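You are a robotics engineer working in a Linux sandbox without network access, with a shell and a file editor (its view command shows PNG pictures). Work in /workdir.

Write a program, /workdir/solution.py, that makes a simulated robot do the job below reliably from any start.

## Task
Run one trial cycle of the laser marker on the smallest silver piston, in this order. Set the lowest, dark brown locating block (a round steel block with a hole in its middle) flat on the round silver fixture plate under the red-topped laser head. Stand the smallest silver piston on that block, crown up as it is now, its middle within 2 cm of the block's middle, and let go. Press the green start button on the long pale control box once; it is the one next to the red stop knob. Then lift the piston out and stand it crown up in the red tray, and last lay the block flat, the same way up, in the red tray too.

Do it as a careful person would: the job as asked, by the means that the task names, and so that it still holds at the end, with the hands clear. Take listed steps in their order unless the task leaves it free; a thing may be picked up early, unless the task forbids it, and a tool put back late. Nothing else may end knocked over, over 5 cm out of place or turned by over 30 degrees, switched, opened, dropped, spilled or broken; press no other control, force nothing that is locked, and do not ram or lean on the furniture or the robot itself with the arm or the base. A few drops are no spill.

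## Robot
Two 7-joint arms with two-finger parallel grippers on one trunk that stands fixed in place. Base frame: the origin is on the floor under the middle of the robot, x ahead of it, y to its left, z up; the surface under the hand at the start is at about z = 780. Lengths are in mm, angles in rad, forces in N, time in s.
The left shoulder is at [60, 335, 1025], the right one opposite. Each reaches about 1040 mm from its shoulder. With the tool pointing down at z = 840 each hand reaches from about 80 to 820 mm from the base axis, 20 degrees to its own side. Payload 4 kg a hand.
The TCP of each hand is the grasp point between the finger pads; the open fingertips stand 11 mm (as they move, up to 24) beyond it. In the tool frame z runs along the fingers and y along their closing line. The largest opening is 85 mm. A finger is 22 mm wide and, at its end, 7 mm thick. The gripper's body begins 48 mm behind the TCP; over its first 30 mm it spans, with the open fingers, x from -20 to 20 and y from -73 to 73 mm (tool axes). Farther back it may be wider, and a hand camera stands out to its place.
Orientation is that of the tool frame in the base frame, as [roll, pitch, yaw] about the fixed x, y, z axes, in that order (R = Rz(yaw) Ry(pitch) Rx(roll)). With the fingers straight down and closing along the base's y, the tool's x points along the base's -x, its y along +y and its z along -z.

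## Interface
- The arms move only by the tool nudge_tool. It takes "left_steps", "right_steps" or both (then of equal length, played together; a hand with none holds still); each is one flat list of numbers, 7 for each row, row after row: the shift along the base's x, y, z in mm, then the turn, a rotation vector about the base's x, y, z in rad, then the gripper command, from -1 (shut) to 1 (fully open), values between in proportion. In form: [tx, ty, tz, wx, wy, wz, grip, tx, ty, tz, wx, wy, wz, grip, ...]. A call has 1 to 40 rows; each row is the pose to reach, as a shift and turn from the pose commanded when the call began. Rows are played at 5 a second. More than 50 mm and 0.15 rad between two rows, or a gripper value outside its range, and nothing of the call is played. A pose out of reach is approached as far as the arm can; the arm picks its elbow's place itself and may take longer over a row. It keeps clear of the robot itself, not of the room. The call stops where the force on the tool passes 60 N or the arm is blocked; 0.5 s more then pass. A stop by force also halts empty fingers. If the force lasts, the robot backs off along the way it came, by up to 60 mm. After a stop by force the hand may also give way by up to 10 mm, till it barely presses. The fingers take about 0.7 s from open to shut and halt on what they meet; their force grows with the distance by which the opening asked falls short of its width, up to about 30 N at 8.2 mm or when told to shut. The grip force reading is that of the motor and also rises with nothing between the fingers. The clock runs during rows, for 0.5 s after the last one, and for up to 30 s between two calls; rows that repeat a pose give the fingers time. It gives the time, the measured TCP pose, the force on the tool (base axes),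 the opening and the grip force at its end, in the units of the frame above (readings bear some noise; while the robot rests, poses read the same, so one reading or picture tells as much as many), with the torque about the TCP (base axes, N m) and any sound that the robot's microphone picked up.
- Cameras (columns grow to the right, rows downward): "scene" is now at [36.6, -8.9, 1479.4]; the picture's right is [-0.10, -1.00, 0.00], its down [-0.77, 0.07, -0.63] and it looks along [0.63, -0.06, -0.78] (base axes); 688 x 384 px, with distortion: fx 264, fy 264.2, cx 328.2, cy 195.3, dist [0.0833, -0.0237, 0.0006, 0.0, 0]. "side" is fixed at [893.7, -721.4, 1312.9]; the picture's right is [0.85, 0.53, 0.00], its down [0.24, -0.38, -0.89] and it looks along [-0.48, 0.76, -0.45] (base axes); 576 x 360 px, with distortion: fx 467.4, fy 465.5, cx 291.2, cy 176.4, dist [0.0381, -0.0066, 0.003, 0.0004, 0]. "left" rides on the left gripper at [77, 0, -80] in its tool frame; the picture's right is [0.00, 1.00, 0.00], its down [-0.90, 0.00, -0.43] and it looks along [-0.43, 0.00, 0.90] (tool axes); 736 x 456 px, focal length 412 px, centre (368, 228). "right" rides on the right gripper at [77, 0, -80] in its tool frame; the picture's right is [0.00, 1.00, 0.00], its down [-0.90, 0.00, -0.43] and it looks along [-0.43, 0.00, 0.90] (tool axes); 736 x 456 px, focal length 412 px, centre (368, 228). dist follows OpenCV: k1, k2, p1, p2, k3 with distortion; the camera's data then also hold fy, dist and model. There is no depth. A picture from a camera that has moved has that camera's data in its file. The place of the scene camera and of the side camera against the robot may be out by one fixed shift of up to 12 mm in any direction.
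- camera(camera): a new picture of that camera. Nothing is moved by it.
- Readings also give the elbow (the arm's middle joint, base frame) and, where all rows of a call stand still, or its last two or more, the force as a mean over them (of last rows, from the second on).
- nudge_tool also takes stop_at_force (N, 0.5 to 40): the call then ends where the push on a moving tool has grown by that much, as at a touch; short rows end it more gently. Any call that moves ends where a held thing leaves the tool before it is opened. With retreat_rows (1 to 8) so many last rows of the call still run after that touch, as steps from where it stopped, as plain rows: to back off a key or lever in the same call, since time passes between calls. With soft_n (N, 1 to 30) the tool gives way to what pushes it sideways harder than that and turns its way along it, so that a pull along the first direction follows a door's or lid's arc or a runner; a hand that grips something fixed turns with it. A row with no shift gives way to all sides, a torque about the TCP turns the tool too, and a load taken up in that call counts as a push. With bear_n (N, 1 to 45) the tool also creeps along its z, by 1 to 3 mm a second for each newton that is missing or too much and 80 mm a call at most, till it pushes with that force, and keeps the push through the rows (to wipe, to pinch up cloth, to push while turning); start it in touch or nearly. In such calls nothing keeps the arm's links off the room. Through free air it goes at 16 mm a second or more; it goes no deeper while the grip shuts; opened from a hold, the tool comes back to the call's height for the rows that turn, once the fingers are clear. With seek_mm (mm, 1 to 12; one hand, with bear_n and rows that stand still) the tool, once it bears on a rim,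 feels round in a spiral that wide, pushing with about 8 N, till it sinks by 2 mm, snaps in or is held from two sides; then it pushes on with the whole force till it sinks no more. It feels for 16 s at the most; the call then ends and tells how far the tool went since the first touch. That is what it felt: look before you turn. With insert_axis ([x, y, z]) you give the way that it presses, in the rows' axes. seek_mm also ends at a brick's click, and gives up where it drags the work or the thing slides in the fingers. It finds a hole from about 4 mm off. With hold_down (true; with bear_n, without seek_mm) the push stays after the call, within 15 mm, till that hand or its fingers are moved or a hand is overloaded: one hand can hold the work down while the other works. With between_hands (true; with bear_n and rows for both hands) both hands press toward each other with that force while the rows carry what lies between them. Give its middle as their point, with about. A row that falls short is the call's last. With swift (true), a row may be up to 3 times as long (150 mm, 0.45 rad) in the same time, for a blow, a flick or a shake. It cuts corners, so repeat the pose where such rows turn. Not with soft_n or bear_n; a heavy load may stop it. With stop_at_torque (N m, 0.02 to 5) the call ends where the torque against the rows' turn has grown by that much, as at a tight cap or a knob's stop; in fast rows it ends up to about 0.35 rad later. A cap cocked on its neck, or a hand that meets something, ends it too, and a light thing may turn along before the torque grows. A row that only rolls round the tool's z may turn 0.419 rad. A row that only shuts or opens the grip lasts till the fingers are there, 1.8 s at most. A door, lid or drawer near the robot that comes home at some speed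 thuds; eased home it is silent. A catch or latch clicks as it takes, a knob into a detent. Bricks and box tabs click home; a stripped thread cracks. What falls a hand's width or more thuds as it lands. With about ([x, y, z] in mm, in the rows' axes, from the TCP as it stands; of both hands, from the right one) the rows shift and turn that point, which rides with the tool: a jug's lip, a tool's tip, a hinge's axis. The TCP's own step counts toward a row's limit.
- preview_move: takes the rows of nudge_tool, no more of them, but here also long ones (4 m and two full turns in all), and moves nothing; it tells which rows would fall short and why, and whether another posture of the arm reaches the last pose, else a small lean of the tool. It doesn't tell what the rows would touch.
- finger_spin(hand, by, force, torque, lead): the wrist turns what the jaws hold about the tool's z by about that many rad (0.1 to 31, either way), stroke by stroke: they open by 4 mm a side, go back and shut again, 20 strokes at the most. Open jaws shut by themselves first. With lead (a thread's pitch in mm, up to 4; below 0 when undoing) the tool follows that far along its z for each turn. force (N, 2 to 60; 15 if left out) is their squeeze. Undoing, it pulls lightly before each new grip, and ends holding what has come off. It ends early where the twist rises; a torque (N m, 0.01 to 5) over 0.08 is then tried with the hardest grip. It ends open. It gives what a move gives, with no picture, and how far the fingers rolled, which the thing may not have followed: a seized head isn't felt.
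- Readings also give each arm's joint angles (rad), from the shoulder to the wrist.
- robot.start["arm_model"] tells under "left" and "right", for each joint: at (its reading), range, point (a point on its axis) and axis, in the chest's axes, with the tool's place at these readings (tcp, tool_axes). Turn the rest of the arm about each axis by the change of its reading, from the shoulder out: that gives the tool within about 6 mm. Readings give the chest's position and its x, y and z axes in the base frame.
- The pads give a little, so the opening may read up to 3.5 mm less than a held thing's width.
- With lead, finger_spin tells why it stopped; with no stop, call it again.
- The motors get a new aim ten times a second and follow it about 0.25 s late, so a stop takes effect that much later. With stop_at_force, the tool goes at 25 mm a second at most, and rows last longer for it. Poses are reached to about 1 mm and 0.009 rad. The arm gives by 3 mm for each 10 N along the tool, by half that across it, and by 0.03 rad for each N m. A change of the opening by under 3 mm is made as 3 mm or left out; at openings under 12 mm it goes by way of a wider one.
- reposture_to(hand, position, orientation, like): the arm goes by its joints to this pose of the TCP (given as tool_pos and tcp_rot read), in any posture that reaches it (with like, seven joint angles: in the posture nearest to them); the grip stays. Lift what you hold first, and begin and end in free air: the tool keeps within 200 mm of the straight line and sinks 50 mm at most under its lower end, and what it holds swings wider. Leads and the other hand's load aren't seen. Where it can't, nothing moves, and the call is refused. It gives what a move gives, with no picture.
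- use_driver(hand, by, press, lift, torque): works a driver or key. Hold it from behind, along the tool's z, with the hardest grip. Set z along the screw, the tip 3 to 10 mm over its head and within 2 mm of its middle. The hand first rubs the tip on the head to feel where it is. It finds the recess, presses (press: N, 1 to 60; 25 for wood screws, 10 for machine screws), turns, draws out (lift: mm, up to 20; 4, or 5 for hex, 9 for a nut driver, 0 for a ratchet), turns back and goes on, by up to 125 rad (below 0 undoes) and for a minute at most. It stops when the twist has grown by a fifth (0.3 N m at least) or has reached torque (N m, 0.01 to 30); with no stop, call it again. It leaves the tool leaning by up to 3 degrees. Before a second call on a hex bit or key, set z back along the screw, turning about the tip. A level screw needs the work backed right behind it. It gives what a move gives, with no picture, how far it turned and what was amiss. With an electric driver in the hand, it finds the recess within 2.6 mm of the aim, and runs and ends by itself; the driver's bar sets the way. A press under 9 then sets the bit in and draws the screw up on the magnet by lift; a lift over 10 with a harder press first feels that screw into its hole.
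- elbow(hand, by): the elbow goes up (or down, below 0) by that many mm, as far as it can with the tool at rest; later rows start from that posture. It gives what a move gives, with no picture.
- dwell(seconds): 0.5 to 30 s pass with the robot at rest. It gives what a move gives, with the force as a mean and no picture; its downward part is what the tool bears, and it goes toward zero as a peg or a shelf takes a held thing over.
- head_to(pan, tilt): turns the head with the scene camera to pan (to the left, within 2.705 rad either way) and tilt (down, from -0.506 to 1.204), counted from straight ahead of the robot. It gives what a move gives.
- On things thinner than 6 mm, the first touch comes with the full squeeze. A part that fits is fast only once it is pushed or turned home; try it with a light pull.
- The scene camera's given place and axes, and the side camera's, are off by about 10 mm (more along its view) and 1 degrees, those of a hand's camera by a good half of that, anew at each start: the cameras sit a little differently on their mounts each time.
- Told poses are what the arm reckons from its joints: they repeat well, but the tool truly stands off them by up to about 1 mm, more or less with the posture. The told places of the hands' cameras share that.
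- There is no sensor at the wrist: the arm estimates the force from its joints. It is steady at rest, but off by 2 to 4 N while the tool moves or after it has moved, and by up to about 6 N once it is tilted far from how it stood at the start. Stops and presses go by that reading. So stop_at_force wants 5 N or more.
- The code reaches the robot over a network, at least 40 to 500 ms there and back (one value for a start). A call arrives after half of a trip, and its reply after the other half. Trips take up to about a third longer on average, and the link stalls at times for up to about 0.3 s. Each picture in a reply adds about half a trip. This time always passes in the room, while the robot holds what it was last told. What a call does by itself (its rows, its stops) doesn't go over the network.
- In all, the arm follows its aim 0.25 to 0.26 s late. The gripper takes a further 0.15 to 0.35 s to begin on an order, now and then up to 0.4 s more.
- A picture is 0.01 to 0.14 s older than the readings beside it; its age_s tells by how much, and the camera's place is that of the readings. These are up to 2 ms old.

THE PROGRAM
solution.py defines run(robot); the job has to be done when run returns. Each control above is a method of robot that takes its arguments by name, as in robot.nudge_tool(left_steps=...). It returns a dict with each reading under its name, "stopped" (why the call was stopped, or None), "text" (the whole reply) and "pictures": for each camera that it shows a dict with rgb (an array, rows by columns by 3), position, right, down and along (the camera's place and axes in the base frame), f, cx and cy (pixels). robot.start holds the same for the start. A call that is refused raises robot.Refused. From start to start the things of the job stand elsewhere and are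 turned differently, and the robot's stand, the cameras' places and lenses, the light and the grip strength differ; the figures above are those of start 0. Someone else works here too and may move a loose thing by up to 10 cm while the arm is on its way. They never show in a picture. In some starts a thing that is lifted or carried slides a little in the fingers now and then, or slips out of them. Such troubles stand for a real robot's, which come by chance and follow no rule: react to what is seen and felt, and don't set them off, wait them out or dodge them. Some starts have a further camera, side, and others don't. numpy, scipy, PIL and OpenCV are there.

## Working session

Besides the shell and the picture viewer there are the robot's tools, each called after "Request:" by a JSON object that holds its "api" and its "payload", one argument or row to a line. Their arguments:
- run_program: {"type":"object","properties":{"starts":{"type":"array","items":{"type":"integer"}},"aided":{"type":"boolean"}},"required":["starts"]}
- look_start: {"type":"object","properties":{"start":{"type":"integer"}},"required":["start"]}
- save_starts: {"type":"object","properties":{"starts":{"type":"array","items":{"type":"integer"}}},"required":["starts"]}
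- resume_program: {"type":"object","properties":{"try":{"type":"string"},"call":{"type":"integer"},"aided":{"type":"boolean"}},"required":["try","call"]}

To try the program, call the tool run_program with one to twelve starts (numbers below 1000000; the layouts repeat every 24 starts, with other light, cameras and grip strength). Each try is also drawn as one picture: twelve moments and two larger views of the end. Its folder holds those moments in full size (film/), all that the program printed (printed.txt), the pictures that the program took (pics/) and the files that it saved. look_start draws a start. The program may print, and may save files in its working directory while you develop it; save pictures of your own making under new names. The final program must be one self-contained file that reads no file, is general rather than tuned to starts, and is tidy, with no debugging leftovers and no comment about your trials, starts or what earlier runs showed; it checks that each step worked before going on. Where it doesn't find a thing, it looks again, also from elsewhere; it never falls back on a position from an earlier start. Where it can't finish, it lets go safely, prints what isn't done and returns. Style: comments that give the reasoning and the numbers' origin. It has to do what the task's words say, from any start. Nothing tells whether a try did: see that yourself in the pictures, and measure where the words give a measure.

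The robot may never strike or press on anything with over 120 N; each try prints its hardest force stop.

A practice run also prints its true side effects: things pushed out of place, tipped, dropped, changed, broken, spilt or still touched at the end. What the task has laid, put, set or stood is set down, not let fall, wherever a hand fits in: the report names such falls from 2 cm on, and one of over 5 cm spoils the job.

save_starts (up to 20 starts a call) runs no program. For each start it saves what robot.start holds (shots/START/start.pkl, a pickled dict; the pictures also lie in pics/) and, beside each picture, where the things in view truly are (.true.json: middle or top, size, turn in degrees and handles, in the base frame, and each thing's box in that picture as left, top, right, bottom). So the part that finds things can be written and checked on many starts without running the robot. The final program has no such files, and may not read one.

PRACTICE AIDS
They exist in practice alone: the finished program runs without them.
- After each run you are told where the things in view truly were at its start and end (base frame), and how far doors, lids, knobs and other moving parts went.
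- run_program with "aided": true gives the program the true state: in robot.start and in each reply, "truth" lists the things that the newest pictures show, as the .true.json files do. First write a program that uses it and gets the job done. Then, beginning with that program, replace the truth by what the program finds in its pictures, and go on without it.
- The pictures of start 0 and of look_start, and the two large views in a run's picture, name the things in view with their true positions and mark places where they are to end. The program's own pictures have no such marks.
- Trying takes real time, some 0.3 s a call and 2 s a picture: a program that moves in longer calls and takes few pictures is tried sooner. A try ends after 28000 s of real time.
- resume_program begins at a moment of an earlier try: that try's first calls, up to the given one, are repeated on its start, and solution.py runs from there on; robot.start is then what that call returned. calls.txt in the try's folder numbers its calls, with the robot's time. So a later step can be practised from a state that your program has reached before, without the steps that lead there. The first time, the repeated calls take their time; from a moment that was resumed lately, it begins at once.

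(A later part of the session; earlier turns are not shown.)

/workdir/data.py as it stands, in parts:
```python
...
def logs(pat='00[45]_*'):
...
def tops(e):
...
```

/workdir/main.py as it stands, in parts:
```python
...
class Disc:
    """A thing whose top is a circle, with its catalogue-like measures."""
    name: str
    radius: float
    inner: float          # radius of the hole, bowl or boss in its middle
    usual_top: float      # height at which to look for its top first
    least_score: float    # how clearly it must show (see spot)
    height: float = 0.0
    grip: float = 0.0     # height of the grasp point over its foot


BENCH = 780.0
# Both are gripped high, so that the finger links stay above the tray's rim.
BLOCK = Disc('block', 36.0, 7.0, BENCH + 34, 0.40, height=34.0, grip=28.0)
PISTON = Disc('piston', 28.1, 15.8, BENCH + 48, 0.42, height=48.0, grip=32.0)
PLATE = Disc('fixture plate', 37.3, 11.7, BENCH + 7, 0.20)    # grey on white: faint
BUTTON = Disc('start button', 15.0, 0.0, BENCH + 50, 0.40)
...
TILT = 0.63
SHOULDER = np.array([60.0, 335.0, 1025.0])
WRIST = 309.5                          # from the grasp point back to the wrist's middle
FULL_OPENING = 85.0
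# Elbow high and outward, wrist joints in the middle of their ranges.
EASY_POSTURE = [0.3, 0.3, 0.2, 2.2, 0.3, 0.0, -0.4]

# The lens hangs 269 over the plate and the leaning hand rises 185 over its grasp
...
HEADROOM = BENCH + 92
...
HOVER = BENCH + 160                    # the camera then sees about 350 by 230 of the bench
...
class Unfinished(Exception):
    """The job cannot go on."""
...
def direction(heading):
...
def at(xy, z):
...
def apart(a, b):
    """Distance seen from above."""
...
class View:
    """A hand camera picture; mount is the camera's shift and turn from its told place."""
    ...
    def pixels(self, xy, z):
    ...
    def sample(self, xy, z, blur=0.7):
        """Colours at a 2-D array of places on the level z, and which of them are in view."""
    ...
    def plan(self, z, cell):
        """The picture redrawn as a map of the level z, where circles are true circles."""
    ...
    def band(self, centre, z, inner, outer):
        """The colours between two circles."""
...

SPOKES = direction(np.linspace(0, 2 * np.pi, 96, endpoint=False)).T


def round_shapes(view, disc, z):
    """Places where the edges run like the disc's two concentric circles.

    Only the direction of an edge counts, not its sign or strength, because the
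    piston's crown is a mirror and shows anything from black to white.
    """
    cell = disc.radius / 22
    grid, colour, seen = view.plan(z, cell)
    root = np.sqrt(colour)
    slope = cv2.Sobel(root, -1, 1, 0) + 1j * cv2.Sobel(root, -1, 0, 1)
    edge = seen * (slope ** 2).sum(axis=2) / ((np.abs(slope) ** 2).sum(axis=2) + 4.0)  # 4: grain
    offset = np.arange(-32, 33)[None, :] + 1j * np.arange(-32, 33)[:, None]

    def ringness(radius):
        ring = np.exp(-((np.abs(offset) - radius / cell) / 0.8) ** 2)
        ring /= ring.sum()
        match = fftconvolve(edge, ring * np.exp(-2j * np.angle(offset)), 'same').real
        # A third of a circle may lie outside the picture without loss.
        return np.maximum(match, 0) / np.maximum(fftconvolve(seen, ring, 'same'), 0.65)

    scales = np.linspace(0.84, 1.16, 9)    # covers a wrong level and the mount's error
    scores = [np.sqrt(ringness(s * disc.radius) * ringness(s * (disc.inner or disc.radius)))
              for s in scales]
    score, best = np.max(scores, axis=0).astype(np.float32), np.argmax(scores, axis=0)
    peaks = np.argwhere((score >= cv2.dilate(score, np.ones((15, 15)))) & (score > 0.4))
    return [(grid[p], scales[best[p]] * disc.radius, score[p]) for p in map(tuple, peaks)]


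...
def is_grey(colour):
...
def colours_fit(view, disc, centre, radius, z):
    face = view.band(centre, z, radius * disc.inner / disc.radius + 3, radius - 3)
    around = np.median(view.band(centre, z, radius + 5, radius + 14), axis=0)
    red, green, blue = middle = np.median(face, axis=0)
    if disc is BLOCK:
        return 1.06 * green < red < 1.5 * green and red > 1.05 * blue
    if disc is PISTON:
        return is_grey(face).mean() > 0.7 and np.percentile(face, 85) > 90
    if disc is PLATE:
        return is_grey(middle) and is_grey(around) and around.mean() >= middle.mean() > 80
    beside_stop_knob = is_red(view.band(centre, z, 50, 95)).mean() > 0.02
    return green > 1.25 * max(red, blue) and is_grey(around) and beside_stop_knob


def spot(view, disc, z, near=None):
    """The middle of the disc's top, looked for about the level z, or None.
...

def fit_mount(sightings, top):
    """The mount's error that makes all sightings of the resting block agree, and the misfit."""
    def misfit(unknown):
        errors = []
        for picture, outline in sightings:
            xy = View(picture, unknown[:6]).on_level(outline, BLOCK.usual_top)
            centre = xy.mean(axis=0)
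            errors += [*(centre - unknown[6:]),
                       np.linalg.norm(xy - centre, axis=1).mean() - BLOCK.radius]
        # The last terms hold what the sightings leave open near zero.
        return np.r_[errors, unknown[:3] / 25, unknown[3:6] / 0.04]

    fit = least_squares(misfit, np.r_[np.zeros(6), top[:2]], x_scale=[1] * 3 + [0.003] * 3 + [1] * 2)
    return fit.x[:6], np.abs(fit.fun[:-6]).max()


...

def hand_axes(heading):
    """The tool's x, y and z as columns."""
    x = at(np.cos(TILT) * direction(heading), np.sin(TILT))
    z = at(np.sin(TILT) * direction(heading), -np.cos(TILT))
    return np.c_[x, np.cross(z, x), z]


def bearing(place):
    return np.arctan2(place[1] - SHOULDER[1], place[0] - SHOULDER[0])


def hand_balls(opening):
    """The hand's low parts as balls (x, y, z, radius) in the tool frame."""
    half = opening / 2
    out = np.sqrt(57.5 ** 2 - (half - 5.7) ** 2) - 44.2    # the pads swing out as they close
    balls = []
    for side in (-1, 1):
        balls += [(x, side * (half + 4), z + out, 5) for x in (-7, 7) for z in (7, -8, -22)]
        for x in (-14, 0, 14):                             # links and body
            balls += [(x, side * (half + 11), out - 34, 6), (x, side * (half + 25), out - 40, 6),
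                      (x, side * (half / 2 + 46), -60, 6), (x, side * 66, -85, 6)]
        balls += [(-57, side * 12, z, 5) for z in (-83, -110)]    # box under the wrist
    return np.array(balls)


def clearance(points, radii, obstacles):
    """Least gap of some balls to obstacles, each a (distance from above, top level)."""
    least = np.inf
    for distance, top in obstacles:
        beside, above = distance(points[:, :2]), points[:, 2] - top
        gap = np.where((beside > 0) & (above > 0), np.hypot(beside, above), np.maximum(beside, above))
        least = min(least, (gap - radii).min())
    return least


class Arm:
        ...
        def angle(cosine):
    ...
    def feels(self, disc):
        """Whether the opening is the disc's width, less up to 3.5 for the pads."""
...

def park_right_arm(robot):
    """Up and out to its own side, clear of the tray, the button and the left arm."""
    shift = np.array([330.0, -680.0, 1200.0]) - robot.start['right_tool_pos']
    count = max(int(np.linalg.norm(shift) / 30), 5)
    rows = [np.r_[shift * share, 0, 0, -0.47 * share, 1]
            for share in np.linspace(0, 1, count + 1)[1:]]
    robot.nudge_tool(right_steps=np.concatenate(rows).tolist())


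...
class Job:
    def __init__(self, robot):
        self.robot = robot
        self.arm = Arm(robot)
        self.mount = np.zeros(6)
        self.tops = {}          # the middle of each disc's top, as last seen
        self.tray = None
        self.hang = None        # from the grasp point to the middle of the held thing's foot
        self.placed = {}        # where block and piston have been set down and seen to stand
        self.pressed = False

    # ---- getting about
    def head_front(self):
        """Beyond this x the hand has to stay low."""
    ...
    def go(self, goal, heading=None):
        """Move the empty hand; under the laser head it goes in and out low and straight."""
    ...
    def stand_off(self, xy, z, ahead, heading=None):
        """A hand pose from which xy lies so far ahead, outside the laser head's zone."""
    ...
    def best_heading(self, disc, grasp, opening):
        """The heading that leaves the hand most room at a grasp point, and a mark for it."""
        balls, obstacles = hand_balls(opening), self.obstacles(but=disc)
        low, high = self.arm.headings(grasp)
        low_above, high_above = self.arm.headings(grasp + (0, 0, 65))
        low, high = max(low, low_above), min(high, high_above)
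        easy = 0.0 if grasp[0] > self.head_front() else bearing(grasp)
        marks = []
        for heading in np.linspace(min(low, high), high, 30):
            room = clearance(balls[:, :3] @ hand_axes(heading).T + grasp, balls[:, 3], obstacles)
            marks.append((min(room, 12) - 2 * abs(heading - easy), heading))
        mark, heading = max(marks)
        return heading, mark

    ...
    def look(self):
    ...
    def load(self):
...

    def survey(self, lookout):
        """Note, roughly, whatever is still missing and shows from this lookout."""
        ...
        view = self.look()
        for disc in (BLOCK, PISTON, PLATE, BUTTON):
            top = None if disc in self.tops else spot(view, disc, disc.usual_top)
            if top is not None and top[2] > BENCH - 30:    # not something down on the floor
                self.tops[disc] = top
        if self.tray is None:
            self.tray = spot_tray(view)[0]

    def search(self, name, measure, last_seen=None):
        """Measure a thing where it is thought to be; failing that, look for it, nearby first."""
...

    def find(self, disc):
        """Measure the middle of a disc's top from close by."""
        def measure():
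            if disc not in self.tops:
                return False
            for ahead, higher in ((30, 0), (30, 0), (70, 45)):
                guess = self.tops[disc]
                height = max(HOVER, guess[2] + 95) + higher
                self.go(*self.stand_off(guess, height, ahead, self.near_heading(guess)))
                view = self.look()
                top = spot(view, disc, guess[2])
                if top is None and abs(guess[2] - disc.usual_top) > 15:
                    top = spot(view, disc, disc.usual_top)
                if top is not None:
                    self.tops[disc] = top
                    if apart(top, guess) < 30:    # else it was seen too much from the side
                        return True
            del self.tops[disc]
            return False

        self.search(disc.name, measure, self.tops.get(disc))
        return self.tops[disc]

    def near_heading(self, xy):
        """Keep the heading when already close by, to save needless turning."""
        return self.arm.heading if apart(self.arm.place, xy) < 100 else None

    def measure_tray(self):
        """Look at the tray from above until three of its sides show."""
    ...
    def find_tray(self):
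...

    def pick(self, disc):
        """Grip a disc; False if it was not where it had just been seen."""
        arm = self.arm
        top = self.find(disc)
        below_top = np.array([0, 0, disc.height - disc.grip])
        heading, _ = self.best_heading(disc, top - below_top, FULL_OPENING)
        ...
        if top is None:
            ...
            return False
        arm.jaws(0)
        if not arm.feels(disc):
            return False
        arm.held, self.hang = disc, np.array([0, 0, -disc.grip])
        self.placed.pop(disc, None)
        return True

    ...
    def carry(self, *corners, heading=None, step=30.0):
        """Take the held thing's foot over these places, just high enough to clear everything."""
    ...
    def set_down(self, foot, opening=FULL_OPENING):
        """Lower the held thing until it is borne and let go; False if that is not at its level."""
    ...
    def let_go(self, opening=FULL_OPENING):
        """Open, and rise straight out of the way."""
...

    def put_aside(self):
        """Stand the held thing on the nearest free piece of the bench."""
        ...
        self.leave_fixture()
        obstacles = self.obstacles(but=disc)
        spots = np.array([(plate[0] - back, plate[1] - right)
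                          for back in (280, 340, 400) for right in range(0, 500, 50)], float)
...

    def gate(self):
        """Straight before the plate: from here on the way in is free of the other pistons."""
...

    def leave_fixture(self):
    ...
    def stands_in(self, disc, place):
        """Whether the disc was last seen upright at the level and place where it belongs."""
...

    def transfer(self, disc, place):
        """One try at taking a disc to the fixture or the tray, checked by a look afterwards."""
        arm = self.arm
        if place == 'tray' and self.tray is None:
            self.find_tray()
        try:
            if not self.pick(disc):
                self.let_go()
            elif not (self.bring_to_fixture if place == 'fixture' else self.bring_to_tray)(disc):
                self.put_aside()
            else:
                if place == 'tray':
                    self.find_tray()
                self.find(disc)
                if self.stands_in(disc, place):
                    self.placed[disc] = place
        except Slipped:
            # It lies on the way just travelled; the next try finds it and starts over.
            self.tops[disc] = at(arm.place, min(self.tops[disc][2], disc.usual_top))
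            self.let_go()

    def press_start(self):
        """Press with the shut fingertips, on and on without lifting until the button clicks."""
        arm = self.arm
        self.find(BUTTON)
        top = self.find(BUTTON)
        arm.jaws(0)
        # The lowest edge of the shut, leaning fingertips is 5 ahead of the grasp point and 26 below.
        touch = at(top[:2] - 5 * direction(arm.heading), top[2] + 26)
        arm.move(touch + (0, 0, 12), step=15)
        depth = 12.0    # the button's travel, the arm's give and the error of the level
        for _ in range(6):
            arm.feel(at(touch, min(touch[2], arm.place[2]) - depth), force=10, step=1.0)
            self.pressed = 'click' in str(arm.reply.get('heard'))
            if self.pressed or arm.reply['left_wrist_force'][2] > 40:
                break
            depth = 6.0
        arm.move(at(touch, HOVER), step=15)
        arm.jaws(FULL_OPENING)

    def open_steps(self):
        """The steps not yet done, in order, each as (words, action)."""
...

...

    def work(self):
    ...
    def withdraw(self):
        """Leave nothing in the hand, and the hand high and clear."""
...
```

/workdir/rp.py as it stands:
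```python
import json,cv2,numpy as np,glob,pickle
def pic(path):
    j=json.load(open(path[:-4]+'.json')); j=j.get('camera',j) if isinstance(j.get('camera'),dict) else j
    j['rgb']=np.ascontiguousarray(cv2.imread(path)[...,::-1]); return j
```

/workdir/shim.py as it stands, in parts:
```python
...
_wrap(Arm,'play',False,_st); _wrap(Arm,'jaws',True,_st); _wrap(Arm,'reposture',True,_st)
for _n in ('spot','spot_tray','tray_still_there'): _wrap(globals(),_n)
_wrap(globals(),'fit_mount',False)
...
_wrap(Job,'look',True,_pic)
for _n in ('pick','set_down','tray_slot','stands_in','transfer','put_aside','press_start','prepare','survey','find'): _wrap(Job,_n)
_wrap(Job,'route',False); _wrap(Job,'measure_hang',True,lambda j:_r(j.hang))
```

View /workdir/pics/a.png

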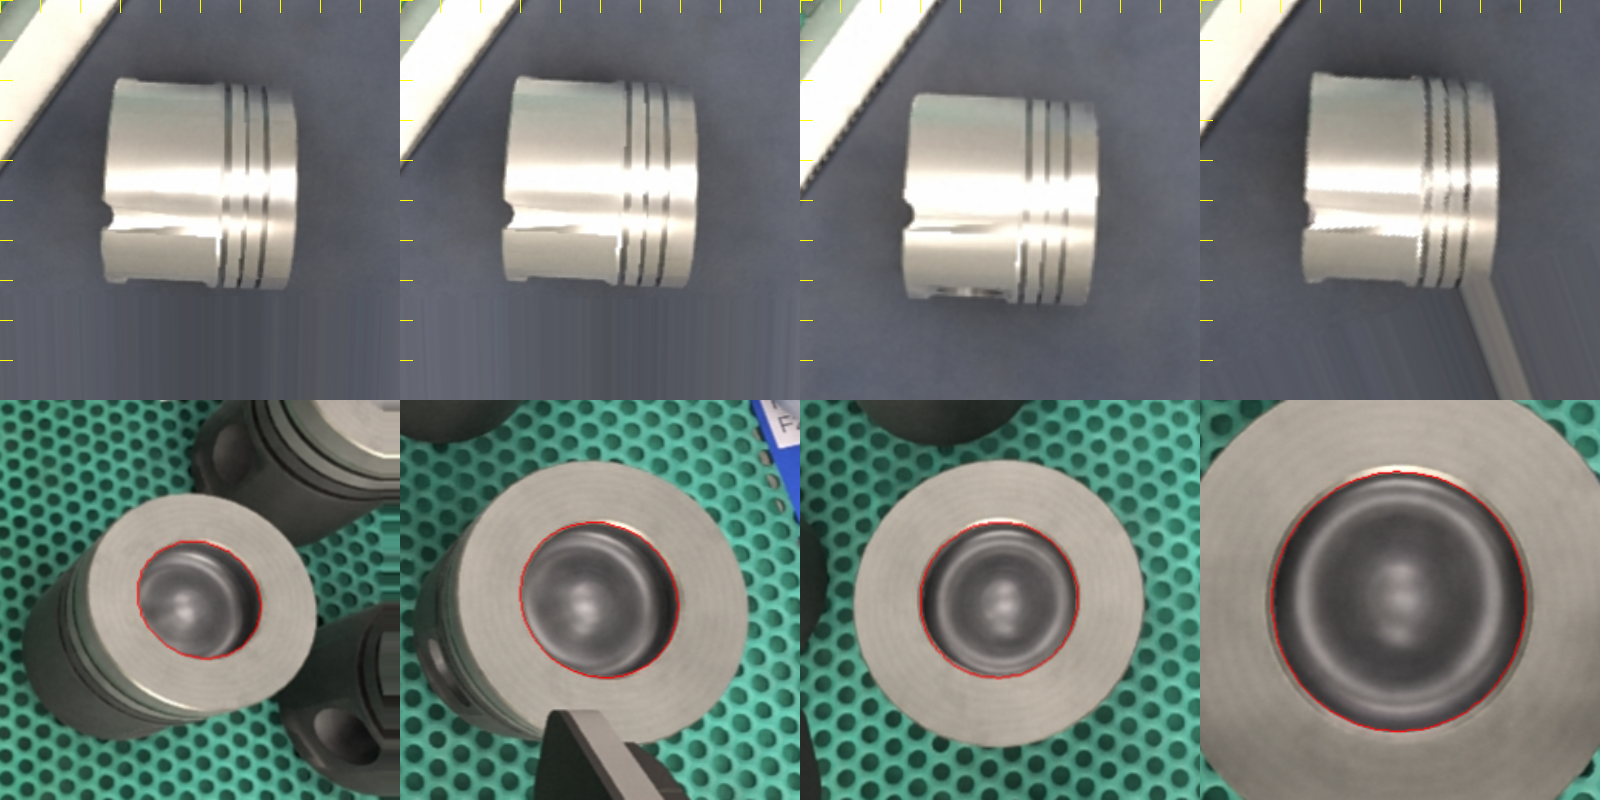

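```bash
cd /workdir && python3 - <<'EOF'
s=open('main.py').read()
old=s[s.index("def round_shapes"):s.index("    def ringness")]
new='''def edge_directions(colour, seen):
    """Each place's slope direction, doubled, as a complex number of length up to 1.

    Sign and strength are dropped, because the piston is a mirror and shows
    anything from black to white. The 4 keeps the picture's grain from counting.
    """
    root = np.sqrt(colour)
    slope = cv2.Sobel(root, -1, 1, 0) + 1j * cv2.Sobel(root, -1, 0, 1)
    return seen * (slope ** 2).sum(axis=2) / ((np.abs(slope) ** 2).sum(axis=2) + 4.0)


def round_shapes(view, disc, z):
    """Places where the edges run like the disc's two concentric circles."""
    cell = disc.radius / 22
    grid, colour, seen = view.plan(z, cell)
    edge, offset = edge_directions(colour, seen), KERNEL

'''
s=s.replace(old,new)
s=s.replace("endpoint=False)).T\n","endpoint=False)).T\nKERNEL = np.arange(-32, 33)[None, :] + 1j * np.arange(-32, 33)[:, None]\n")
s=s.replace("edge, offset = edge_directions(colour, seen), KERNEL","edge = edge_directions(colour, seen)").replace("np.abs(offset) - radius","np.abs(KERNEL) - radius").replace("np.angle(offset)","np.angle(KERNEL)")
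s=s.replace('''    around = np.median(view.band(centre, z, radius + 5, radius + 14), axis=0)
''','''    surround = view.band(centre, z, radius + 5, radius + 14)
    around = np.median(surround, axis=0)
''').replace('''        return is_grey(face).mean() > 0.7 and np.percentile(face, 85) > 90
''','''        # The bowl of a large piston is as big as this crown, but lies in a pale ring.
        in_pale_ring = (is_grey(surround) & (surround.mean(axis=1) > middle.mean())).mean() > 0.7
        return is_grey(face).mean() > 0.7 and np.percentile(face, 85) > 90 and not in_pale_ring
''')
s=s.replace('''def fit_mount(''','''def spot_fallen_piston(view):
    """The middle of a piston lying on its side and the heading of its crown, or None.

    Its ends and its three ring grooves, 6 to 19 from the crown, run across the
    axis; its outline and the streaks of light on its skirt run along it.
    """
    level, cell = BENCH + PISTON.radius + 14, 1.2    # between its widest and its highest line
    grid, colour, seen = view.plan(level, cell)
    edge = edge_directions(colour, seen)
    best = (0.0, None, None)
    for heading in np.arange(0, 2 * np.pi, np.pi / 30):
        local = -cell * KERNEL * np.exp(-1j * heading)    # a convolution mirrors its kernel
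        along, aside = local.real, np.abs(local.imag)
        crosswise = (edge * np.exp(-2j * heading)).real
        parts = (((along > 5) & (along < 19) & (aside < 20), 1),
                 ((np.abs(np.abs(along) - 25) < 1.5) & (aside < 20), 1),
                 ((np.abs(along + 9) < 11) & (aside < 22), -1),
                 ((np.abs(along) < 20) & (np.abs(aside - 26.5) < 2), -1))
        score = np.prod([np.maximum(sign * fftconvolve(crosswise, part / part.sum(), 'same'), 0)
                         for part, sign in parts], axis=0) ** 0.25
        if score.max() > best[0]:
            best = (score.max(), grid.reshape(-1, 2)[score.argmax()], heading)
    score, centre, heading = best
    return score, at(centre, BENCH + PISTON.radius), heading, is_grey(view.band(centre, level, 3, 20)).mean(), np.median(view.band(centre, level, 3, 20))


def fit_mount(''')
open('main.py','w').write(s)
EOF
cat > tly.py <<'EOF'
from rp import *; import main as m, time
from data import logs
MM=pickle.load(open('mounts.pkl','rb')); M=MM['005_start3']
L=sorted(glob.glob('runs/006_start3/pics/*_left.png'))
for l in L[42:]:
    v=m.View(pic(l),M); t0=time.time(); r=m.spot_fallen_piston(v); uv=v.pixels(np.array([445,55.]),808)
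    print(l[-12:-9],np.round(uv),round(r[0],2),np.round(r[1][:2]),round(r[2],2),round(r[3],2),round(r[4]),m.spot(v,m.PISTON,828),round(time.time()-t0,1))
N=[]
for n,Lg in logs():
    for i,e in enumerate(Lg):
        if e['cam']=='left' and e['tag'].startswith(('survey','plate','button','in tray s','hover s')):
            r=m.spot_fallen_piston(m.View(e['pic'],MM[n])); N.append((round(r[0],2),round(r[3],2),round(r[4]),n,i,e['tag'][:9]))
print(sorted(N)[::-1][:12])
EOF
python3 tly.py
```

```text
161 [366. 388.] 0.33 [456.  39.] 3.77 1.0 152 None 1.2
163 [367. 387.] 0.33 [446.  54.] 3.77 1.0 229 None 1.0
166 [366. 310.] 0.37 [723.  32.] 0.52 1.0 111 None 2.0
168 [347. 399.] 0.45 [446.  53.] 3.77 1.0 213 None 1.7
170 [316. 311.] 0.31 [461.  66.] 0.52 1.0 212 None 1.1
172 [256. 573.] 0.37 [ 437. -320.] 5.76 0.0 51 None 1.5
174 [573. 578.] 0.36 [700.   9.] 5.55 1.0 100 None 0.7
177 [253. 682.] 0.39 [699.  43.] 0.21 1.0 98 None 0.6
179 [ 53. 709.] 0.4 [669. -82.] 0.1 1.0 99 None 0.7
183 [ -86. 1044.] 0.41 [655. -86.] 2.83 1.0 91 None 0.3
194 [ 82. 702.] 0.36 [698.  60.] 1.57 1.0 103 None 0.6
196 [378. 682.] 0.36 [708.  22.] 5.86 1.0 93 None 0.6
198 [373. 613.] 0.37 [809. -80.] 5.65 1.0 97 None 0.9
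200 [347. 396.] 0.37 [715.  38.] 0.42 1.0 92 None 1.6
202 [ 84. 700.] 0.36 [ 537. -410.] 3.67 0.06 99 None 1.8
204 [254. 573.] 0.4 [ 296. -213.] 2.41 0.0 60 None 1.7
207 [575. 579.] 0.35 [700.   8.] 5.65 1.0 92 None 0.8
209 [248. 680.] 0.35 [709.  43.] 0.31 1.0 91 None 0.7
211 [250. 688.] 0.32 [592.   5.] 3.14 1.0 94 None 0.7
213 [269. 610.] 0.38 [809. -70.] 6.07 1.0 101 None 0.9
215 [316. 313.] 0.26 [ 340. -149.] 0.94 0.0 65 None 1.2
217 [115. 813.] 0.35 [ 625. -347.] 2.93 0.87 92 None 1.5
220 [105. 514.] 0.28 [291. -34.] 0.21 1.0 85 None 1.1
222 [767. 551.] 0.29 [551. 307.] 2.93 1.0 95 None 1.1
224 [740. 279.] 0.31 [756. 377.] 3.04 1.0 69 None 1.6
226 [314.  54.] 0.42 [442.  55.] 3.67 1.0 213 None 1.1
229 [ -61. 1071.] 0.29 [ 423. -318.] 4.5 0.08 63 None 1.0
231 [ 23. 307.] 0.33 [291. 192.] 6.07 1.0 108 None 1.3
233 [1007.  575.] 0.31 [579. 434.] 4.5 1.0 130 None 0.7
235 [ 348. -151.] 0.22 [400. 476.] 5.86 1.0 120 None 1.0
238 [ 19. -79.] 0.32 [320. 425.] 0.21 1.0 92 None 1.0
240 [890. -22.] 0.31 [461. 564.] 0.1 1.0 112 None 1.5
[(np.float64(0.45), np.float64(0.04), 104, '005_start12', 28, 'button'), (np.float64(0.45), np.float64(0.04), 88, '005_start4', 28, 'button'), (np.float64(0.43), np.float64(0.07), 69, '004_start21', 28, 'button'), (np.float64(0.43), np.float64(0.0), 49, '005_start7', 2, 'survey'), (np.float64(0.42), np.float64(0.07), 77, '005_start2', 37, 'button'), (np.float64(0.42), np.float64(0.04), 72, '005_start10', 28, 'button'), (np.float64(0.42), np.float64(0.04), 71, '005_start7', 28, 'button'), (np.float64(0.41), np.float64(0.04), 98, '005_start3', 28, 'button'), (np.float64(0.4), np.float64(0.4), 166, '005_start11', 70, 'in tray s'), (np.float64(0.4), np.float64(0.03), 75, '005_start9', 28, 'button'), (np.float64(0.39), np.float64(0.66), 180, '005_start1',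 28, 'button'), (np.float64(0.39), np.float64(0.05), 82, '005_start6', 28, 'button')]
```

```bash
cd /workdir && python3 - <<'EOF'
s=open('main.py').read()
a=s.index("def spot_fallen_piston"); b=s.index("def fit_mount(")
s=s[:a]+'''def spot_fallen_piston(view):
    """The middle of a piston lying on its side and the heading of its crown, or None.

    It is known by its ring grooves: three thin dark lines, 4.9 apart, on grey. The
    middle one is 12.4 from the crown and 11.6 from the piston's middle.
    """
    level, cell = BENCH + 2 * PISTON.radius - 4, 0.61    # the grooves are then 8 cells apart
    grid, colour, seen = view.plan(level, cell)
    light = np.where(seen & is_grey(colour), colour.mean(axis=2), 0).astype(np.float32)
    side = int(np.hypot(*light.shape))
    best = (0.0, None, None)
    for heading in np.arange(0, np.pi, np.pi / 48):
        to_plan = np.c_[direction(heading), direction(heading + np.pi / 2)]
        to_plan = np.c_[to_plan, np.array(light.shape[::-1]) / 2 - to_plan.sum(axis=1) * side / 2]
        turned = cv2.warpAffine(light, to_plan, (side, side), flags=cv2.INTER_LINEAR | cv2.WARP_INVERSE_MAP)
        lands = np.minimum(np.roll(turned, 4, axis=1), np.roll(turned, -4, axis=1))
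        dark = np.clip((lands - turned) / (0.2 * lands + 10), -1, 1) * (lands > 70)
        line = cv2.blur(dark, (1, int(50 / cell)))
        score = np.minimum.reduce([np.roll(line, shift, axis=1) for shift in (-8, 0, 8)])
        if score.max() > best[0]:
            row, column = np.unravel_index(score.argmax(), score.shape)
            best = (score.max(), grid[0, 0] + cell * (to_plan @ (column, row, 1)), heading)
    score, groove, heading = best
    # The crown is on the side where the metal ends sooner.
    def change(along):
        places = (groove + np.array([along - 3, along + 3])[:, None, None] * direction(heading)
                  + np.linspace(-16, 16, 17)[None, :, None] * direction(heading + np.pi / 2))
        return np.abs(np.diff(np.sqrt(view.sample(places, level)[0]), axis=0)).mean()
    ch=(change(12.4),change(-12.4),change(-35.6),change(35.6))
    if change(12.4) + change(-35.6) < change(-12.4) + change(35.6):
        heading += np.pi
    centre=groove - 11.6 * direction(heading)
    return score, at(centre, BENCH + PISTON.radius), heading, is_grey(view.band(centre, level, 3, 20)).mean(), np.median(view.band(centre, level, 3, 20)),np.round(ch,1)


'''+s[b:]
open('main.py','w').write(s)
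EOF
sed -i 's/round(r\[4\]),m.spot(v,m.PISTON,828)/round(r[4]),r[5]/' tly.py; python3 tly.py | sed 's/np.float..//g'
```

```text
161 [366. 388.] 0.59 [446.  53.] 3.73 1.0 204 [0.1 4.8 0.2 5.5] 0.7
163 [367. 387.] 0.65 [447.  53.] 3.73 1.0 222 [0.1 4.9 0.2 5.5] 0.8
166 [366. 310.] 0.43 [445.  54.] 3.73 1.0 241 [0.2 4.7 0.1 5.5] 1.3
168 [347. 399.] 0.56 [446.  52.] 3.73 1.0 208 [0.1 4.6 0.1 5.7] 1.4
170 [316. 311.] 0.37 [446.  56.] 3.73 1.0 232 [0.1 5.4 0.2 5.2] 1.2
172 [256. 573.] 0.1 [609. -88.] 0.0 0.98 77 [2.8 0.2 2.4 1.6] 1.4
174 [573. 578.] 0.1 [738. 339.] 0.33 0.47 78 [1.1 1.7 1.4 0.1] 0.8
177 [253. 682.] 0.17 [ 749. -164.] 5.37 0.2 103 [1.4 1.4 0.2 1.5] 0.5
179 [ 53. 709.] 0.18 [ 762. -191.] 2.42 0.09 104 [2.  0.6 0.2 1.4] 0.5
183 [ -86. 1044.] 0.1 [ 745. -168.] 5.56 0.18 106 [1.8 0.8 0.4 1.4] 0.3
194 [ 82. 702.] 0.17 [ 761. -189.] 2.49 0.08 104 [2.1 0.7 0.3 1.4] 0.5
196 [378. 682.] 0.18 [735. -52.] 6.22 0.84 76 [0.3 2.1 0.6 1.7] 0.6
198 [373. 613.] 0.09 [739. -39.] 5.89 0.93 69 [0.2 1.9 1.5 1.7] 1.0
200 [347. 396.] 0.06 [ 492. -317.] 4.58 1.0 65 [0.4 1.3 1.5 1. ] 0.9
202 [ 84. 700.] 0.11 [ 437. -441.] 5.83 0.95 81 [0.1 0.2 0.1 0.1] 1.3
204 [254. 573.] 0.09 [ 369. -374.] 4.32 0.76 81 [0.1 0.1 0.1 0.1] 1.5
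207 [575. 579.] 0.08 [736. 362.] 0.07 0.61 74 [0.5 1.3 1.4 0.1] 0.7
209 [248. 680.] 0.13 [ 748. -165.] 5.43 0.2 104 [1.9 1.4 0.2 1.4] 0.5
211 [250. 688.] 0.1 [658.  17.] 3.21 1.0 160 [0.1 2.3 0.2 0.1] 0.3
213 [269. 610.] 0.09 [ 719. -196.] 5.43 0.14 101 [0.8 0.6 0.4 1.2] 0.5
215 [316. 313.] 0.16 [640.  23.] 0.26 0.99 72 [1.2 0.3 1.8 0.2] 0.6
217 [115. 813.] 0.1 [ 390. -471.] 0.46 0.97 84 [0.1 0.1 0.1 0.1] 1.2
220 [105. 514.] 0.09 [ 242. -236.] 4.97 0.97 81 [0.1 0.1 0.1 0.1] 0.9
222 [767. 551.] 0.05 [691. 337.] 5.96 0.09 88 [1.4 1.5 0.6 0.5] 1.0
224 [740. 279.] 0.06 [647.  61.] 5.56 0.96 68 [0.4 0.3 0.3 1. ] 0.9
226 [314.  54.] 0.48 [437.  71.] 3.6 1.0 195 [0.3 4.2 0.1 3.2] 1.1
229 [ -61. 1071.] 0.09 [ 482. -538.] 1.51 1.0 175 [0.1 0.2 0.4 0.2] 0.9
231 [ 23. 307.] 0.61 [426.  82.] 3.93 1.0 112 [0.6 1.7 0.2 1.5] 1.1
233 [1007.  575.] 0.09 [793. 474.] 2.16 0.05 110 [1.  1.6 2.6 0.9] 0.6
235 [ 348. -151.] 0.06 [649. 477.] 4.19 0.09 121 [1.8 1.6 1.  1.3] 1.2
238 [ 19. -79.] 0.09 [395. 166.] 0.13 0.91 89 [0.1 0.1 0.1 0.1] 0.9
240 [890. -22.] 0.15 [641. 504.] 1.37 0.44 135 [2.7 0.9 2.3 0.2] 1.3
[((0.35), (0.24), 149, '005_start6', 1, 'survey'), ((0.25), (0.31), 153, '005_start5', 1, 'survey'), ((0.22), (0.99), 87, '005_start12', 1, 'survey'), ((0.21), (0.36), 79, '005_start6', 3, 'plate'), ((0.2), (0.42), 81, '005_start3', 3, 'plate'), ((0.19), (0.91), 120, '005_start4', 16, 'hover sma'), ((0.19), (0.77), 124, '005_start4', 1, 'survey'), ((0.19), (0.34), 77, '005_start5', 3, 'plate'), ((0.18), (0.98), 73, '004_start0', 41, 'hover sma'), ((0.18), (0.97), 74, '005_start10', 1, 'survey'), ((0.18), (0.92), 71, '004_start0', 3, 'plate'), ((0.18), (0.35), 125, '005_start10', 28, 'button')]
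```

```bash
cd /workdir && python3 - <<'EOF'
s=open('main.py').read()
def rep(a,b,n=1):
    global s
    assert s.count(a)>=1,a
    if n==1: assert s.count(a)==1,(s.count(a),a)
    s=s.replace(a,b)
def between(a,b,new):
    global s
    i=s.index(a); j=s.index(b,i); s=s[:i]+new+s[j:]

between("def edge_directions","    def ringness",'''def round_shapes(view, disc, z):
    """Places where the edges run like the disc's two concentric circles.

    Only an edge's direction counts (doubled, as a complex number), not its sign or
    strength: the piston's crown is a mirror and shows anything from black to white.
    """
    cell = disc.radius / 22
    grid, colour, seen = view.plan(z, cell)
    root = np.sqrt(colour)
    slope = cv2.Sobel(root, -1, 1, 0) + 1j * cv2.Sobel(root, -1, 0, 1)
    edge = seen * (slope ** 2).sum(axis=2) / ((np.abs(slope) ** 2).sum(axis=2) + 4.0)  # 4: grain
    offset = np.arange(-32, 33)[None, :] + 1j * np.arange(-32, 33)[:, None]

''')
rep("KERNEL = np.arange(-32, 33)[None, :] + 1j * np.arange(-32, 33)[:, None]\n","")
rep("KERNEL","offset",0)
between("    score, groove, heading = best","def fit_mount(",'''    score, groove, heading = best
    if score < 0.28 or is_grey(view.band(groove, level, 2, 11)).mean() < 0.8:
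        return None

    def step_at(along):
        places = (groove + np.array([along - 3, along + 3])[:, None, None] * direction(heading)
                  + np.linspace(-16, 16, 17)[None, :, None] * direction(heading + np.pi / 2))
        return np.abs(np.diff(np.sqrt(view.sample(places, level)[0]), axis=0)).mean()

    if step_at(12.4) + step_at(-35.6) < step_at(-12.4) + step_at(35.6):    # where the metal ends
        heading += np.pi
    return at(groove - 11.6 * direction(heading), BENCH + PISTON.radius), heading


''')
rep("(lands > 70)","(lands > 60)")
rep('''def spot_fallen_piston(''','''def spot_standing(view, disc):
    """Like spot, at any level where the disc can stand."""
    top = spot(view, disc, disc.usual_top)
    if top is None and disc is PISTON:
        top = spot(view, disc, PLATE.usual_top + BLOCK.height + disc.height)
    return top if top is not None and top[2] > disc.usual_top - 30 else None    # not on the floor


def spot_fallen_piston(''')
rep('''    grip: float = 0.0     # height of the grasp point over its foot
''','''    grip: float = 0.0     # height of the grasp point over its foot
    shut_to: float = 0.0  # the opening asked for in gripping it
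''')
rep('''# Both are gripped high, so that the finger links stay above the tray's rim.
''','''# Both are gripped high, so that the finger links stay above the tray's rim. The steel
# block (10 N) gets the full grip; the light piston only 5 less than its width.
''')
rep("height=48.0, grip=32.0)","height=48.0, grip=31.0, shut_to=51.0)")
between("def hand_axes","def bearing",'''def hand_axes(heading, tilt=TILT):
    """The tool's x, y and z as columns."""
    x = at(np.cos(tilt) * direction(heading), np.sin(tilt))
    z = at(np.sin(tilt) * direction(heading), -np.cos(tilt))
    return np.c_[x, np.cross(z, x), z]


''')
rep('''def hand_balls(''','''def unwrapped(heading, place):
    """The same heading, counted the way the wrist has to roll to it from straight out."""
    return bearing(place) + (heading - bearing(place) + np.pi) % (2 * np.pi) - np.pi


def hand_balls(''')
rep('''    """The hand's low parts as balls''','''    """The hand as balls''')
rep('''    balls = []
''','''    balls = [(77, 0, -85, 22), (0, 0, -135, 46), (0, 0, -190, 46)]    # camera, wrist
''')
between("def clearance(","def park_right_arm",'''def clearance(place, axes, opening, obstacles):
    """The hand's least gap to obstacles, each a (distance seen from above, top level)."""
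    balls, least = hand_balls(opening), np.inf
    points = balls[:, :3] @ axes.T + place
    for distance, top in obstacles:
        beside, above = distance(points[:, :2]), points[:, 2] - top
        gap = np.where((beside > 0) & (above > 0), np.hypot(beside, above), np.maximum(beside, above))
        least = min(least, (gap - balls[:, 3]).min())
    return least


def wrist_reach(place, tilt):
    """How near to and how far from the shoulder, seen from above, the wrist may be.

    It has to be 290 to 712 from the shoulder (elbow folded, stretched), and 360 from
    where the 421 long upper arm would end if upright: there the shoulder flips over.
    """
    rise = place[2] + WRIST * np.cos(tilt) - SHOULDER[2]
    return (np.sqrt(max(290 ** 2 - rise ** 2, 360 ** 2 - (421 - rise) ** 2, 0)),
            np.sqrt(712 ** 2 - rise ** 2))


class Arm:
    """The left arm with its leaning hand."""

    def __init__(self, robot):
        self.robot = robot
        self.reply = robot.start
        self.tilt = TILT
        self.opening = FULL_OPENING
        self.held = None
        self.wrist_limit = np.inf    # how far ahead the wrist may go

    @property
    def place(self):
        return np.array(self.reply['left_tool_pos'], float)

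    @property
    def axes(self):
        return Rotation.from_euler('xyz', self.reply['left_tcp_rot']).as_matrix()

    @property
    def heading(self):
        return unwrapped(np.arctan2(self.axes[1, 0], self.axes[0, 0]), self.place)

    @property
    def width(self):
        return self.reply['left_width']

    def at_ease(self, place, heading, tilt):
        wrist = place - WRIST * hand_axes(heading, tilt)[:, 2]
        nearest, farthest = wrist_reach(place, tilt)
        return nearest < apart(wrist, SHOULDER) < farthest and wrist[0] < self.wrist_limit

    def headings(self, place, tilt=TILT):
        """The range of easy headings at a place. For near things the wrist swings out to the left."""
        lever, distance = WRIST * np.sin(tilt), apart(place, SHOULDER)
        nearest, farthest = wrist_reach(place, tilt)

        def angle(cosine):
            return np.arccos(np.clip(cosine, -1, 1))

        least, most = (angle((distance ** 2 + lever ** 2 - reach ** 2) / (2 * distance * lever))
                       for reach in (nearest, farthest))
        # Little is allowed toward the trunk, and it fades out so that paths have no jump.
        inward = -least if least > 0 else min(most, 0.6, (distance - lever - nearest) / 80)
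        turn = min(angle((place[0] - self.wrist_limit) / lever), 2.7)
        low, high = np.clip(bearing(place) + np.array([-most, inward]), -turn, turn)
        return low, high

    def reposture(self, place, heading, tilt=TILT):
        """Take a pose with all joints well within their ranges."""
        like = [-bearing(place), 0.4, 0.0, 2.0, 0.0, 1.2 - 1.8 * tilt, bearing(place) - heading]
        orientation = Rotation.from_matrix(hand_axes(heading, tilt)).as_euler('xyz')
        self.reply = self.robot.reposture_to(
            hand='left', position=[float(v) for v in place], orientation=orientation.tolist(),
            like=[float(v) for v in like])
        self.tilt = tilt

    def nudge(self, rows, **guard):
        """Play rows of (shift, turn); True unless stopped."""
        steps = np.c_[rows, np.full(len(rows), 2 * self.opening / FULL_OPENING - 1)]
        self.reply = self.robot.nudge_tool(left_steps=steps.ravel().tolist(), **guard)
        stopped = self.reply['stopped'] or ''
        if self.held and ('left the tool' in stopped or not self.grips()):
            self.held = None
            raise Slipped
        return not stopped

    def play(self, way, **guard):
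        """Go through (x, y, z, heading, tilt) poses; True unless stopped.

        Rows are the difference to the measured pose, which makes up for any sag.
        """
        for first in range(0, len(way), 40):
            rows = [[*(pose[:3] - self.place),
                     *Rotation.from_matrix(hand_axes(*pose[3:]) @ self.axes.T).as_rotvec()]
                    for pose in way[first:first + 40]]
            if not self.nudge(rows, **guard):
                return False
        return True

    def way(self, corners, step, heading=None):
        """Poses along straight legs, turning evenly but always within easy reach."""
        corners = np.array([self.place, *corners])
        run = np.r_[0, np.cumsum(np.linalg.norm(np.diff(corners, axis=0), axis=1) + 1e-3)]
        fine = np.c_[np.array([np.interp(np.linspace(0, run[-1], 200), run, c) for c in corners.T]).T,
                     np.linspace(self.heading, self.heading if heading is None else heading, 200),
                     np.linspace(np.arcsin(self.axes[2, 0]), self.tilt, 200)]
        if self.tilt == TILT:
            fine[1:, 3] = [np.clip(pose[3], *self.headings(pose[:3])) for pose in fine[1:]]
        change = np.diff(fine, axis=0)
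        rows = np.maximum(np.linalg.norm(change[:, :3], axis=1) / step,
                          np.linalg.norm(change[:, 3:], axis=1) / 0.11)    # a row may turn 0.15
        rows = np.r_[0, np.cumsum(rows + 1e-9)]
        marks = np.linspace(0, rows[-1], int(np.ceil(rows[-1])) + 1)[1:]
        return np.array([np.interp(marks, rows, c) for c in fine.T]).T

    def feel(self, goal, force, step):
        """Move gently until something is touched; True if it was."""
        return not self.play(self.way([goal], step), stop_at_force=force)

    def move(self, *corners, heading=None, tilt=None, step=30.0):
        """Move through free air (30 a row is 150 mm/s) and make sure of arriving."""
        self.tilt = self.tilt if tilt is None else tilt
        for attempt in range(4):
            way = self.way(corners, step, heading)
            if not self.play(way) and 'force' in self.reply['stopped']:
                break
            askew = Rotation.from_matrix(hand_axes(*way[-1, 3:]) @ self.axes.T).magnitude()
            if np.linalg.norm(self.place - way[-1, :3]) < 3 and askew < 0.04:
                return
            corners = corners[-1:]
            # Short twice: a joint is at its end. Unwinding it takes room.
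            if attempt == 1 and self.place[2] > HEADROOM + 20:
                self.reposture(self.place, self.heading, self.tilt)
        raise Unfinished(f'the hand did not get to {np.round(corners[-1])}')

    def jaws(self, opening):
        self.opening = opening
        self.nudge(np.zeros((2, 6)))

    def grips(self):
        """Whether something keeps the fingers apart; neither thing is under 40 across."""
        return self.width > max(self.opening + 1.5, 40)


''')
rep('''# Elbow high and outward, wrist joints in the middle of their ranges.
EASY_POSTURE = [0.3, 0.3, 0.2, 2.2, 0.3, 0.0, -0.4]
''','')
rep('''        balls, obstacles = hand_balls(opening), self.obstacles(but=disc)
''','''        obstacles = self.obstacles(but=disc)
''')
rep("clearance(balls[:, :3] @ hand_axes(heading).T + grasp, balls[:, 3], obstacles)","clearance(grasp, hand_axes(heading), opening, obstacles)")
rep('''            top = None if disc in self.tops else spot(view, disc, disc.usual_top)
            if top is not None and top[2] > BENCH - 30:    # not something down on the floor
                self.tops[disc] = top
''','''            top = None if disc in self.tops else self.sight(view, disc)[0]
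            if top is not None:
                self.tops[disc] = top
''')
rep('''    def survey(self''','''    def sight(self, view, disc):
        """Where a disc shows (or None), and its crown's heading if it is the piston, fallen over."""
        top = spot_standing(view, disc)
        fallen = top is None and disc is PISTON and self.piston_handled and spot_fallen_piston(view)
        return fallen or (top, None)

    def survey(self''')
rep('''        self.pressed = False
''','''        self.piston_handled = False
        self.pressed = False
''')
between("    def find(self, disc)","    def near_heading",'''    def find(self, disc):
        """Measure the middle of a disc's top from close by. A fallen piston is stood up first."""
        def measure():
            misses = 0
            for _ in range(8):
                if disc not in self.tops or misses == 2:
                    break
                guess = self.tops[disc]
                ahead, height = ((30, HOVER), (0, HOVER + 50))[misses]
                if guess[0] > self.head_front():
                    height += 25    # seen from before the laser head, the fixture is far ahead
                self.go(*self.stand_off(guess, height, ahead, self.near_heading(guess)))
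                top, crown = self.sight(self.look(), disc)
                if top is None:
                    misses += 1
                    continue
                self.tops[disc] = top
                if apart(top, guess) < 30:    # else it was seen too much from the side
                    if crown is None:
                        return True
                    self.stand_up(top, crown)
            self.tops.pop(disc, None)
            return False

        self.search(disc.name, measure, self.tops.get(disc))
        return self.tops[disc]

''')
rep('''        arm.jaws(0)
        if not arm.feels(disc):
            return False
''','''        self.piston_handled |= disc is PISTON
        arm.jaws(disc.shut_to)
        if not (arm.grips() and abs(arm.width - 2 * disc.radius) < 4):    # the pads give a little
            return False
''')
rep('''    def pick(self, disc):
        """Grip a disc; False if it was not where it had just been seen."""
        arm = self.arm
        top = self.find(disc)
''','''    def pick(self, disc):
        """Grip a disc that has just been found; False if it is not there after all."""
        arm, top = self.arm, self.tops[disc]
''')
between("    def put_aside","    def gate",'''    def free_place(self, disc, tilt=TILT):
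        """A place and heading on the bare front of the bench, roomy and near the hand."""
        obstacles, choices = self.obstacles(but=disc), []
        for back in (270, 330):
            for right in range(0, 500, 50):
                grasp = at(self.tops[PLATE][:2] - (back, right), BENCH + disc.grip)
                heading = np.clip(bearing(grasp), *self.arm.headings(grasp, tilt))
                room = min([110] + [distance(grasp[None, :2])[0] for distance, _ in obstacles])
                hand_room = min(25, clearance(grasp, hand_axes(heading, tilt), FULL_OPENING, obstacles))
                choices.append((room + 3 * hand_room - 0.1 * apart(grasp, self.arm.place),
                                heading, *grasp[:2]))
        _, heading, *xy = max(choices)
        return np.array(xy), heading

    def put_aside(self):
        """Stand the held thing on the bench, from where it can be taken up afresh."""
        disc = self.arm.held
        self.leave_fixture()
        xy, heading = self.free_place(disc)
        self.carry(xy, heading=heading)
        if not self.set_down(at(xy, BENCH)):
            self.tops[disc] = at(xy, disc.usual_top)
            self.let_go()    # it has been lowered until it touched, so it does not fall

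    def stand_up(self, middle, crown):
        """Put the fallen piston back on its foot.

        Gripped across its axis with the wrist over its crown, it is stood up by swinging
        the wrist back a quarter turn, or as much of that as the bench allows: within 45
        degrees it settles on its foot. Where there is no room for that grip, it is only
        fetched to a free place, and stood up at the next look.
        """
        arm, obstacles = self.arm, self.obstacles(but=PISTON)
        grasp = middle + at(7 * direction(crown), 2)    # on the ring belt; fingertips off the bench
        above = grasp + (0, 0, 110)
        crown = bearing(grasp) + np.clip(unwrapped(crown, grasp) - bearing(grasp), -2.9, 2.9)
        tilts = [tilt for tilt in (-0.5, -0.3, -0.1) if grasp[0] < self.gate()[0] + 30
                 and arm.at_ease(grasp, crown, tilt) and arm.at_ease(above, crown, tilt)
                 and clearance(grasp, hand_axes(crown, tilt), FULL_OPENING, obstacles) > 3]
        if tilts:
            arm.reposture(above, crown, tilts[0])
            arm.move(grasp + (0, 0, 55))
        else:
            grasp = middle + (0, 0, 2)
            self.go(grasp + (0, 0, 55), self.best_heading(PISTON, grasp, FULL_OPENING)[0])
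        try:
            if not arm.feel(grasp, force=10, step=6):
                arm.jaws(0)
            if arm.grips():
                arm.held = PISTON
                arm.move(at(grasp, HEADROOM), step=12)
                if grasp[0] > self.head_front():
                    arm.move(at((self.gate()[0], grasp[1]), HEADROOM), step=20)
                xy, heading = self.free_place(PISTON, 1.0 if tilts else TILT)
                arm.move(at(xy, HEADROOM), heading=heading, tilt=0.0 if tilts else TILT)
                arm.move(at(xy, BENCH + 60), tilt=1.0 if tilts else TILT, step=12)
                arm.feel(at(xy, BENCH + 20), force=7, step=2)
        except Slipped:
            pass    # it lies near the hand, where the next look goes anyway
        self.tops[PISTON] = at(arm.place, PISTON.usual_top)
        self.let_go()
        if tilts:
            arm.move(at(arm.place, HOVER))
            arm.reposture(*self.stand_off(self.tops[PISTON], HOVER, 30))

''')
between("    def transfer(","    def open_steps",'''    def transfer(self, disc, place):
        """One try at taking a disc to the fixture or the tray, checked by a look afterwards."""
        if place == 'tray' and self.tray is None:
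            self.find_tray()
        self.find(disc)
        try:
            if not self.pick(disc):
                self.let_go()
                if place == 'tray' and self.stands_in(disc, place):    # in a corner, out of reach
                    self.placed[disc] = place
            elif (self.bring_to_fixture if place == 'fixture' else self.bring_to_tray)(disc):
                self.placed[disc] = place
                self.check(place, disc)
            else:
                self.put_aside()
        except Slipped:
            # It lies on the way just travelled; the next try finds it and starts over.
            self.tops[disc] = at(self.arm.place, disc.usual_top)
            self.let_go()

    def check(self, place, disc):
        """See that what was set down stands right; in the tray also what was there before."""
        discs = [disc]
        if place == 'tray':
            self.find_tray()
            discs = [d for d in (BLOCK, PISTON) if self.placed.get(d) == place]
        for d in discs:
            del self.placed[d]
            self.find(d)
            if self.stands_in(d, place):
                self.placed[d] = place

    def press_start(self):
        """Press with the shut fingertips, on and on without lifting until the button clicks."""
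        arm = self.arm
        top = self.find(BUTTON)
        arm.jaws(0)
        # The lowest edge of the shut, leaning fingertips is 5 ahead of the grasp point and 26 below.
        touch = at(top[:2] - 5 * direction(arm.heading), top[2] + 26)
        arm.move(touch + (0, 0, 12), step=15)
        # Hand and arm give about 1 for each newton, so each push adds little force.
        for depth in (23, 5, 5, 5, 5, 5, 5, 5):
            free = arm.play(arm.way([arm.place - (0, 0, depth)], step=1.5))
            self.pressed = 'click' in str(arm.reply.get('heard'))
            if self.pressed or not free or arm.reply['left_wrist_force'][2] > 40:
                break
        arm.move(at(touch, HOVER), step=15)
        arm.jaws(FULL_OPENING)

''')
open('main.py','w').write(s)
t=open('shim.py').read()
t=t.replace("('spot','spot_tray','tray_still_there')","('spot','spot_tray','tray_still_there','spot_fallen_piston')").replace("'survey','find')","'survey','find','stand_up','free_place')")
open('shim.py','w').write(t)
EOF
cat > shim3.py <<'EOF'
def run(robot):
    j=Job(robot); j.mount=np.array([2.4,2.2,6.,*np.radians([-0.32,0.5,-0.05])]); j.arm.wrist_limit=741-172
    j.tops={PLATE:np.array([741,256,787.]),BLOCK:np.array([741,256,821.]),PISTON:np.array([483,7,828.]),BUTTON:np.array([538,-325,830.])}
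    j.tray=np.array([387,-233,np.radians(146)]); j.pressed=True; j.piston_handled=True; j.placed={BLOCK:'fixture'}
    j.prepare=lambda:None
    j.work(); j.withdraw(); print(j.open_steps())
EOF
cat main.py shim.py shim3.py > solution.py; python3 -c "import main"; grep -E " 21[01]\.[0-9] s" runs/006_start3/calls.txt
```

```text
132 210.4 s nudge_tool
133 211.3 s nudge_tool
```

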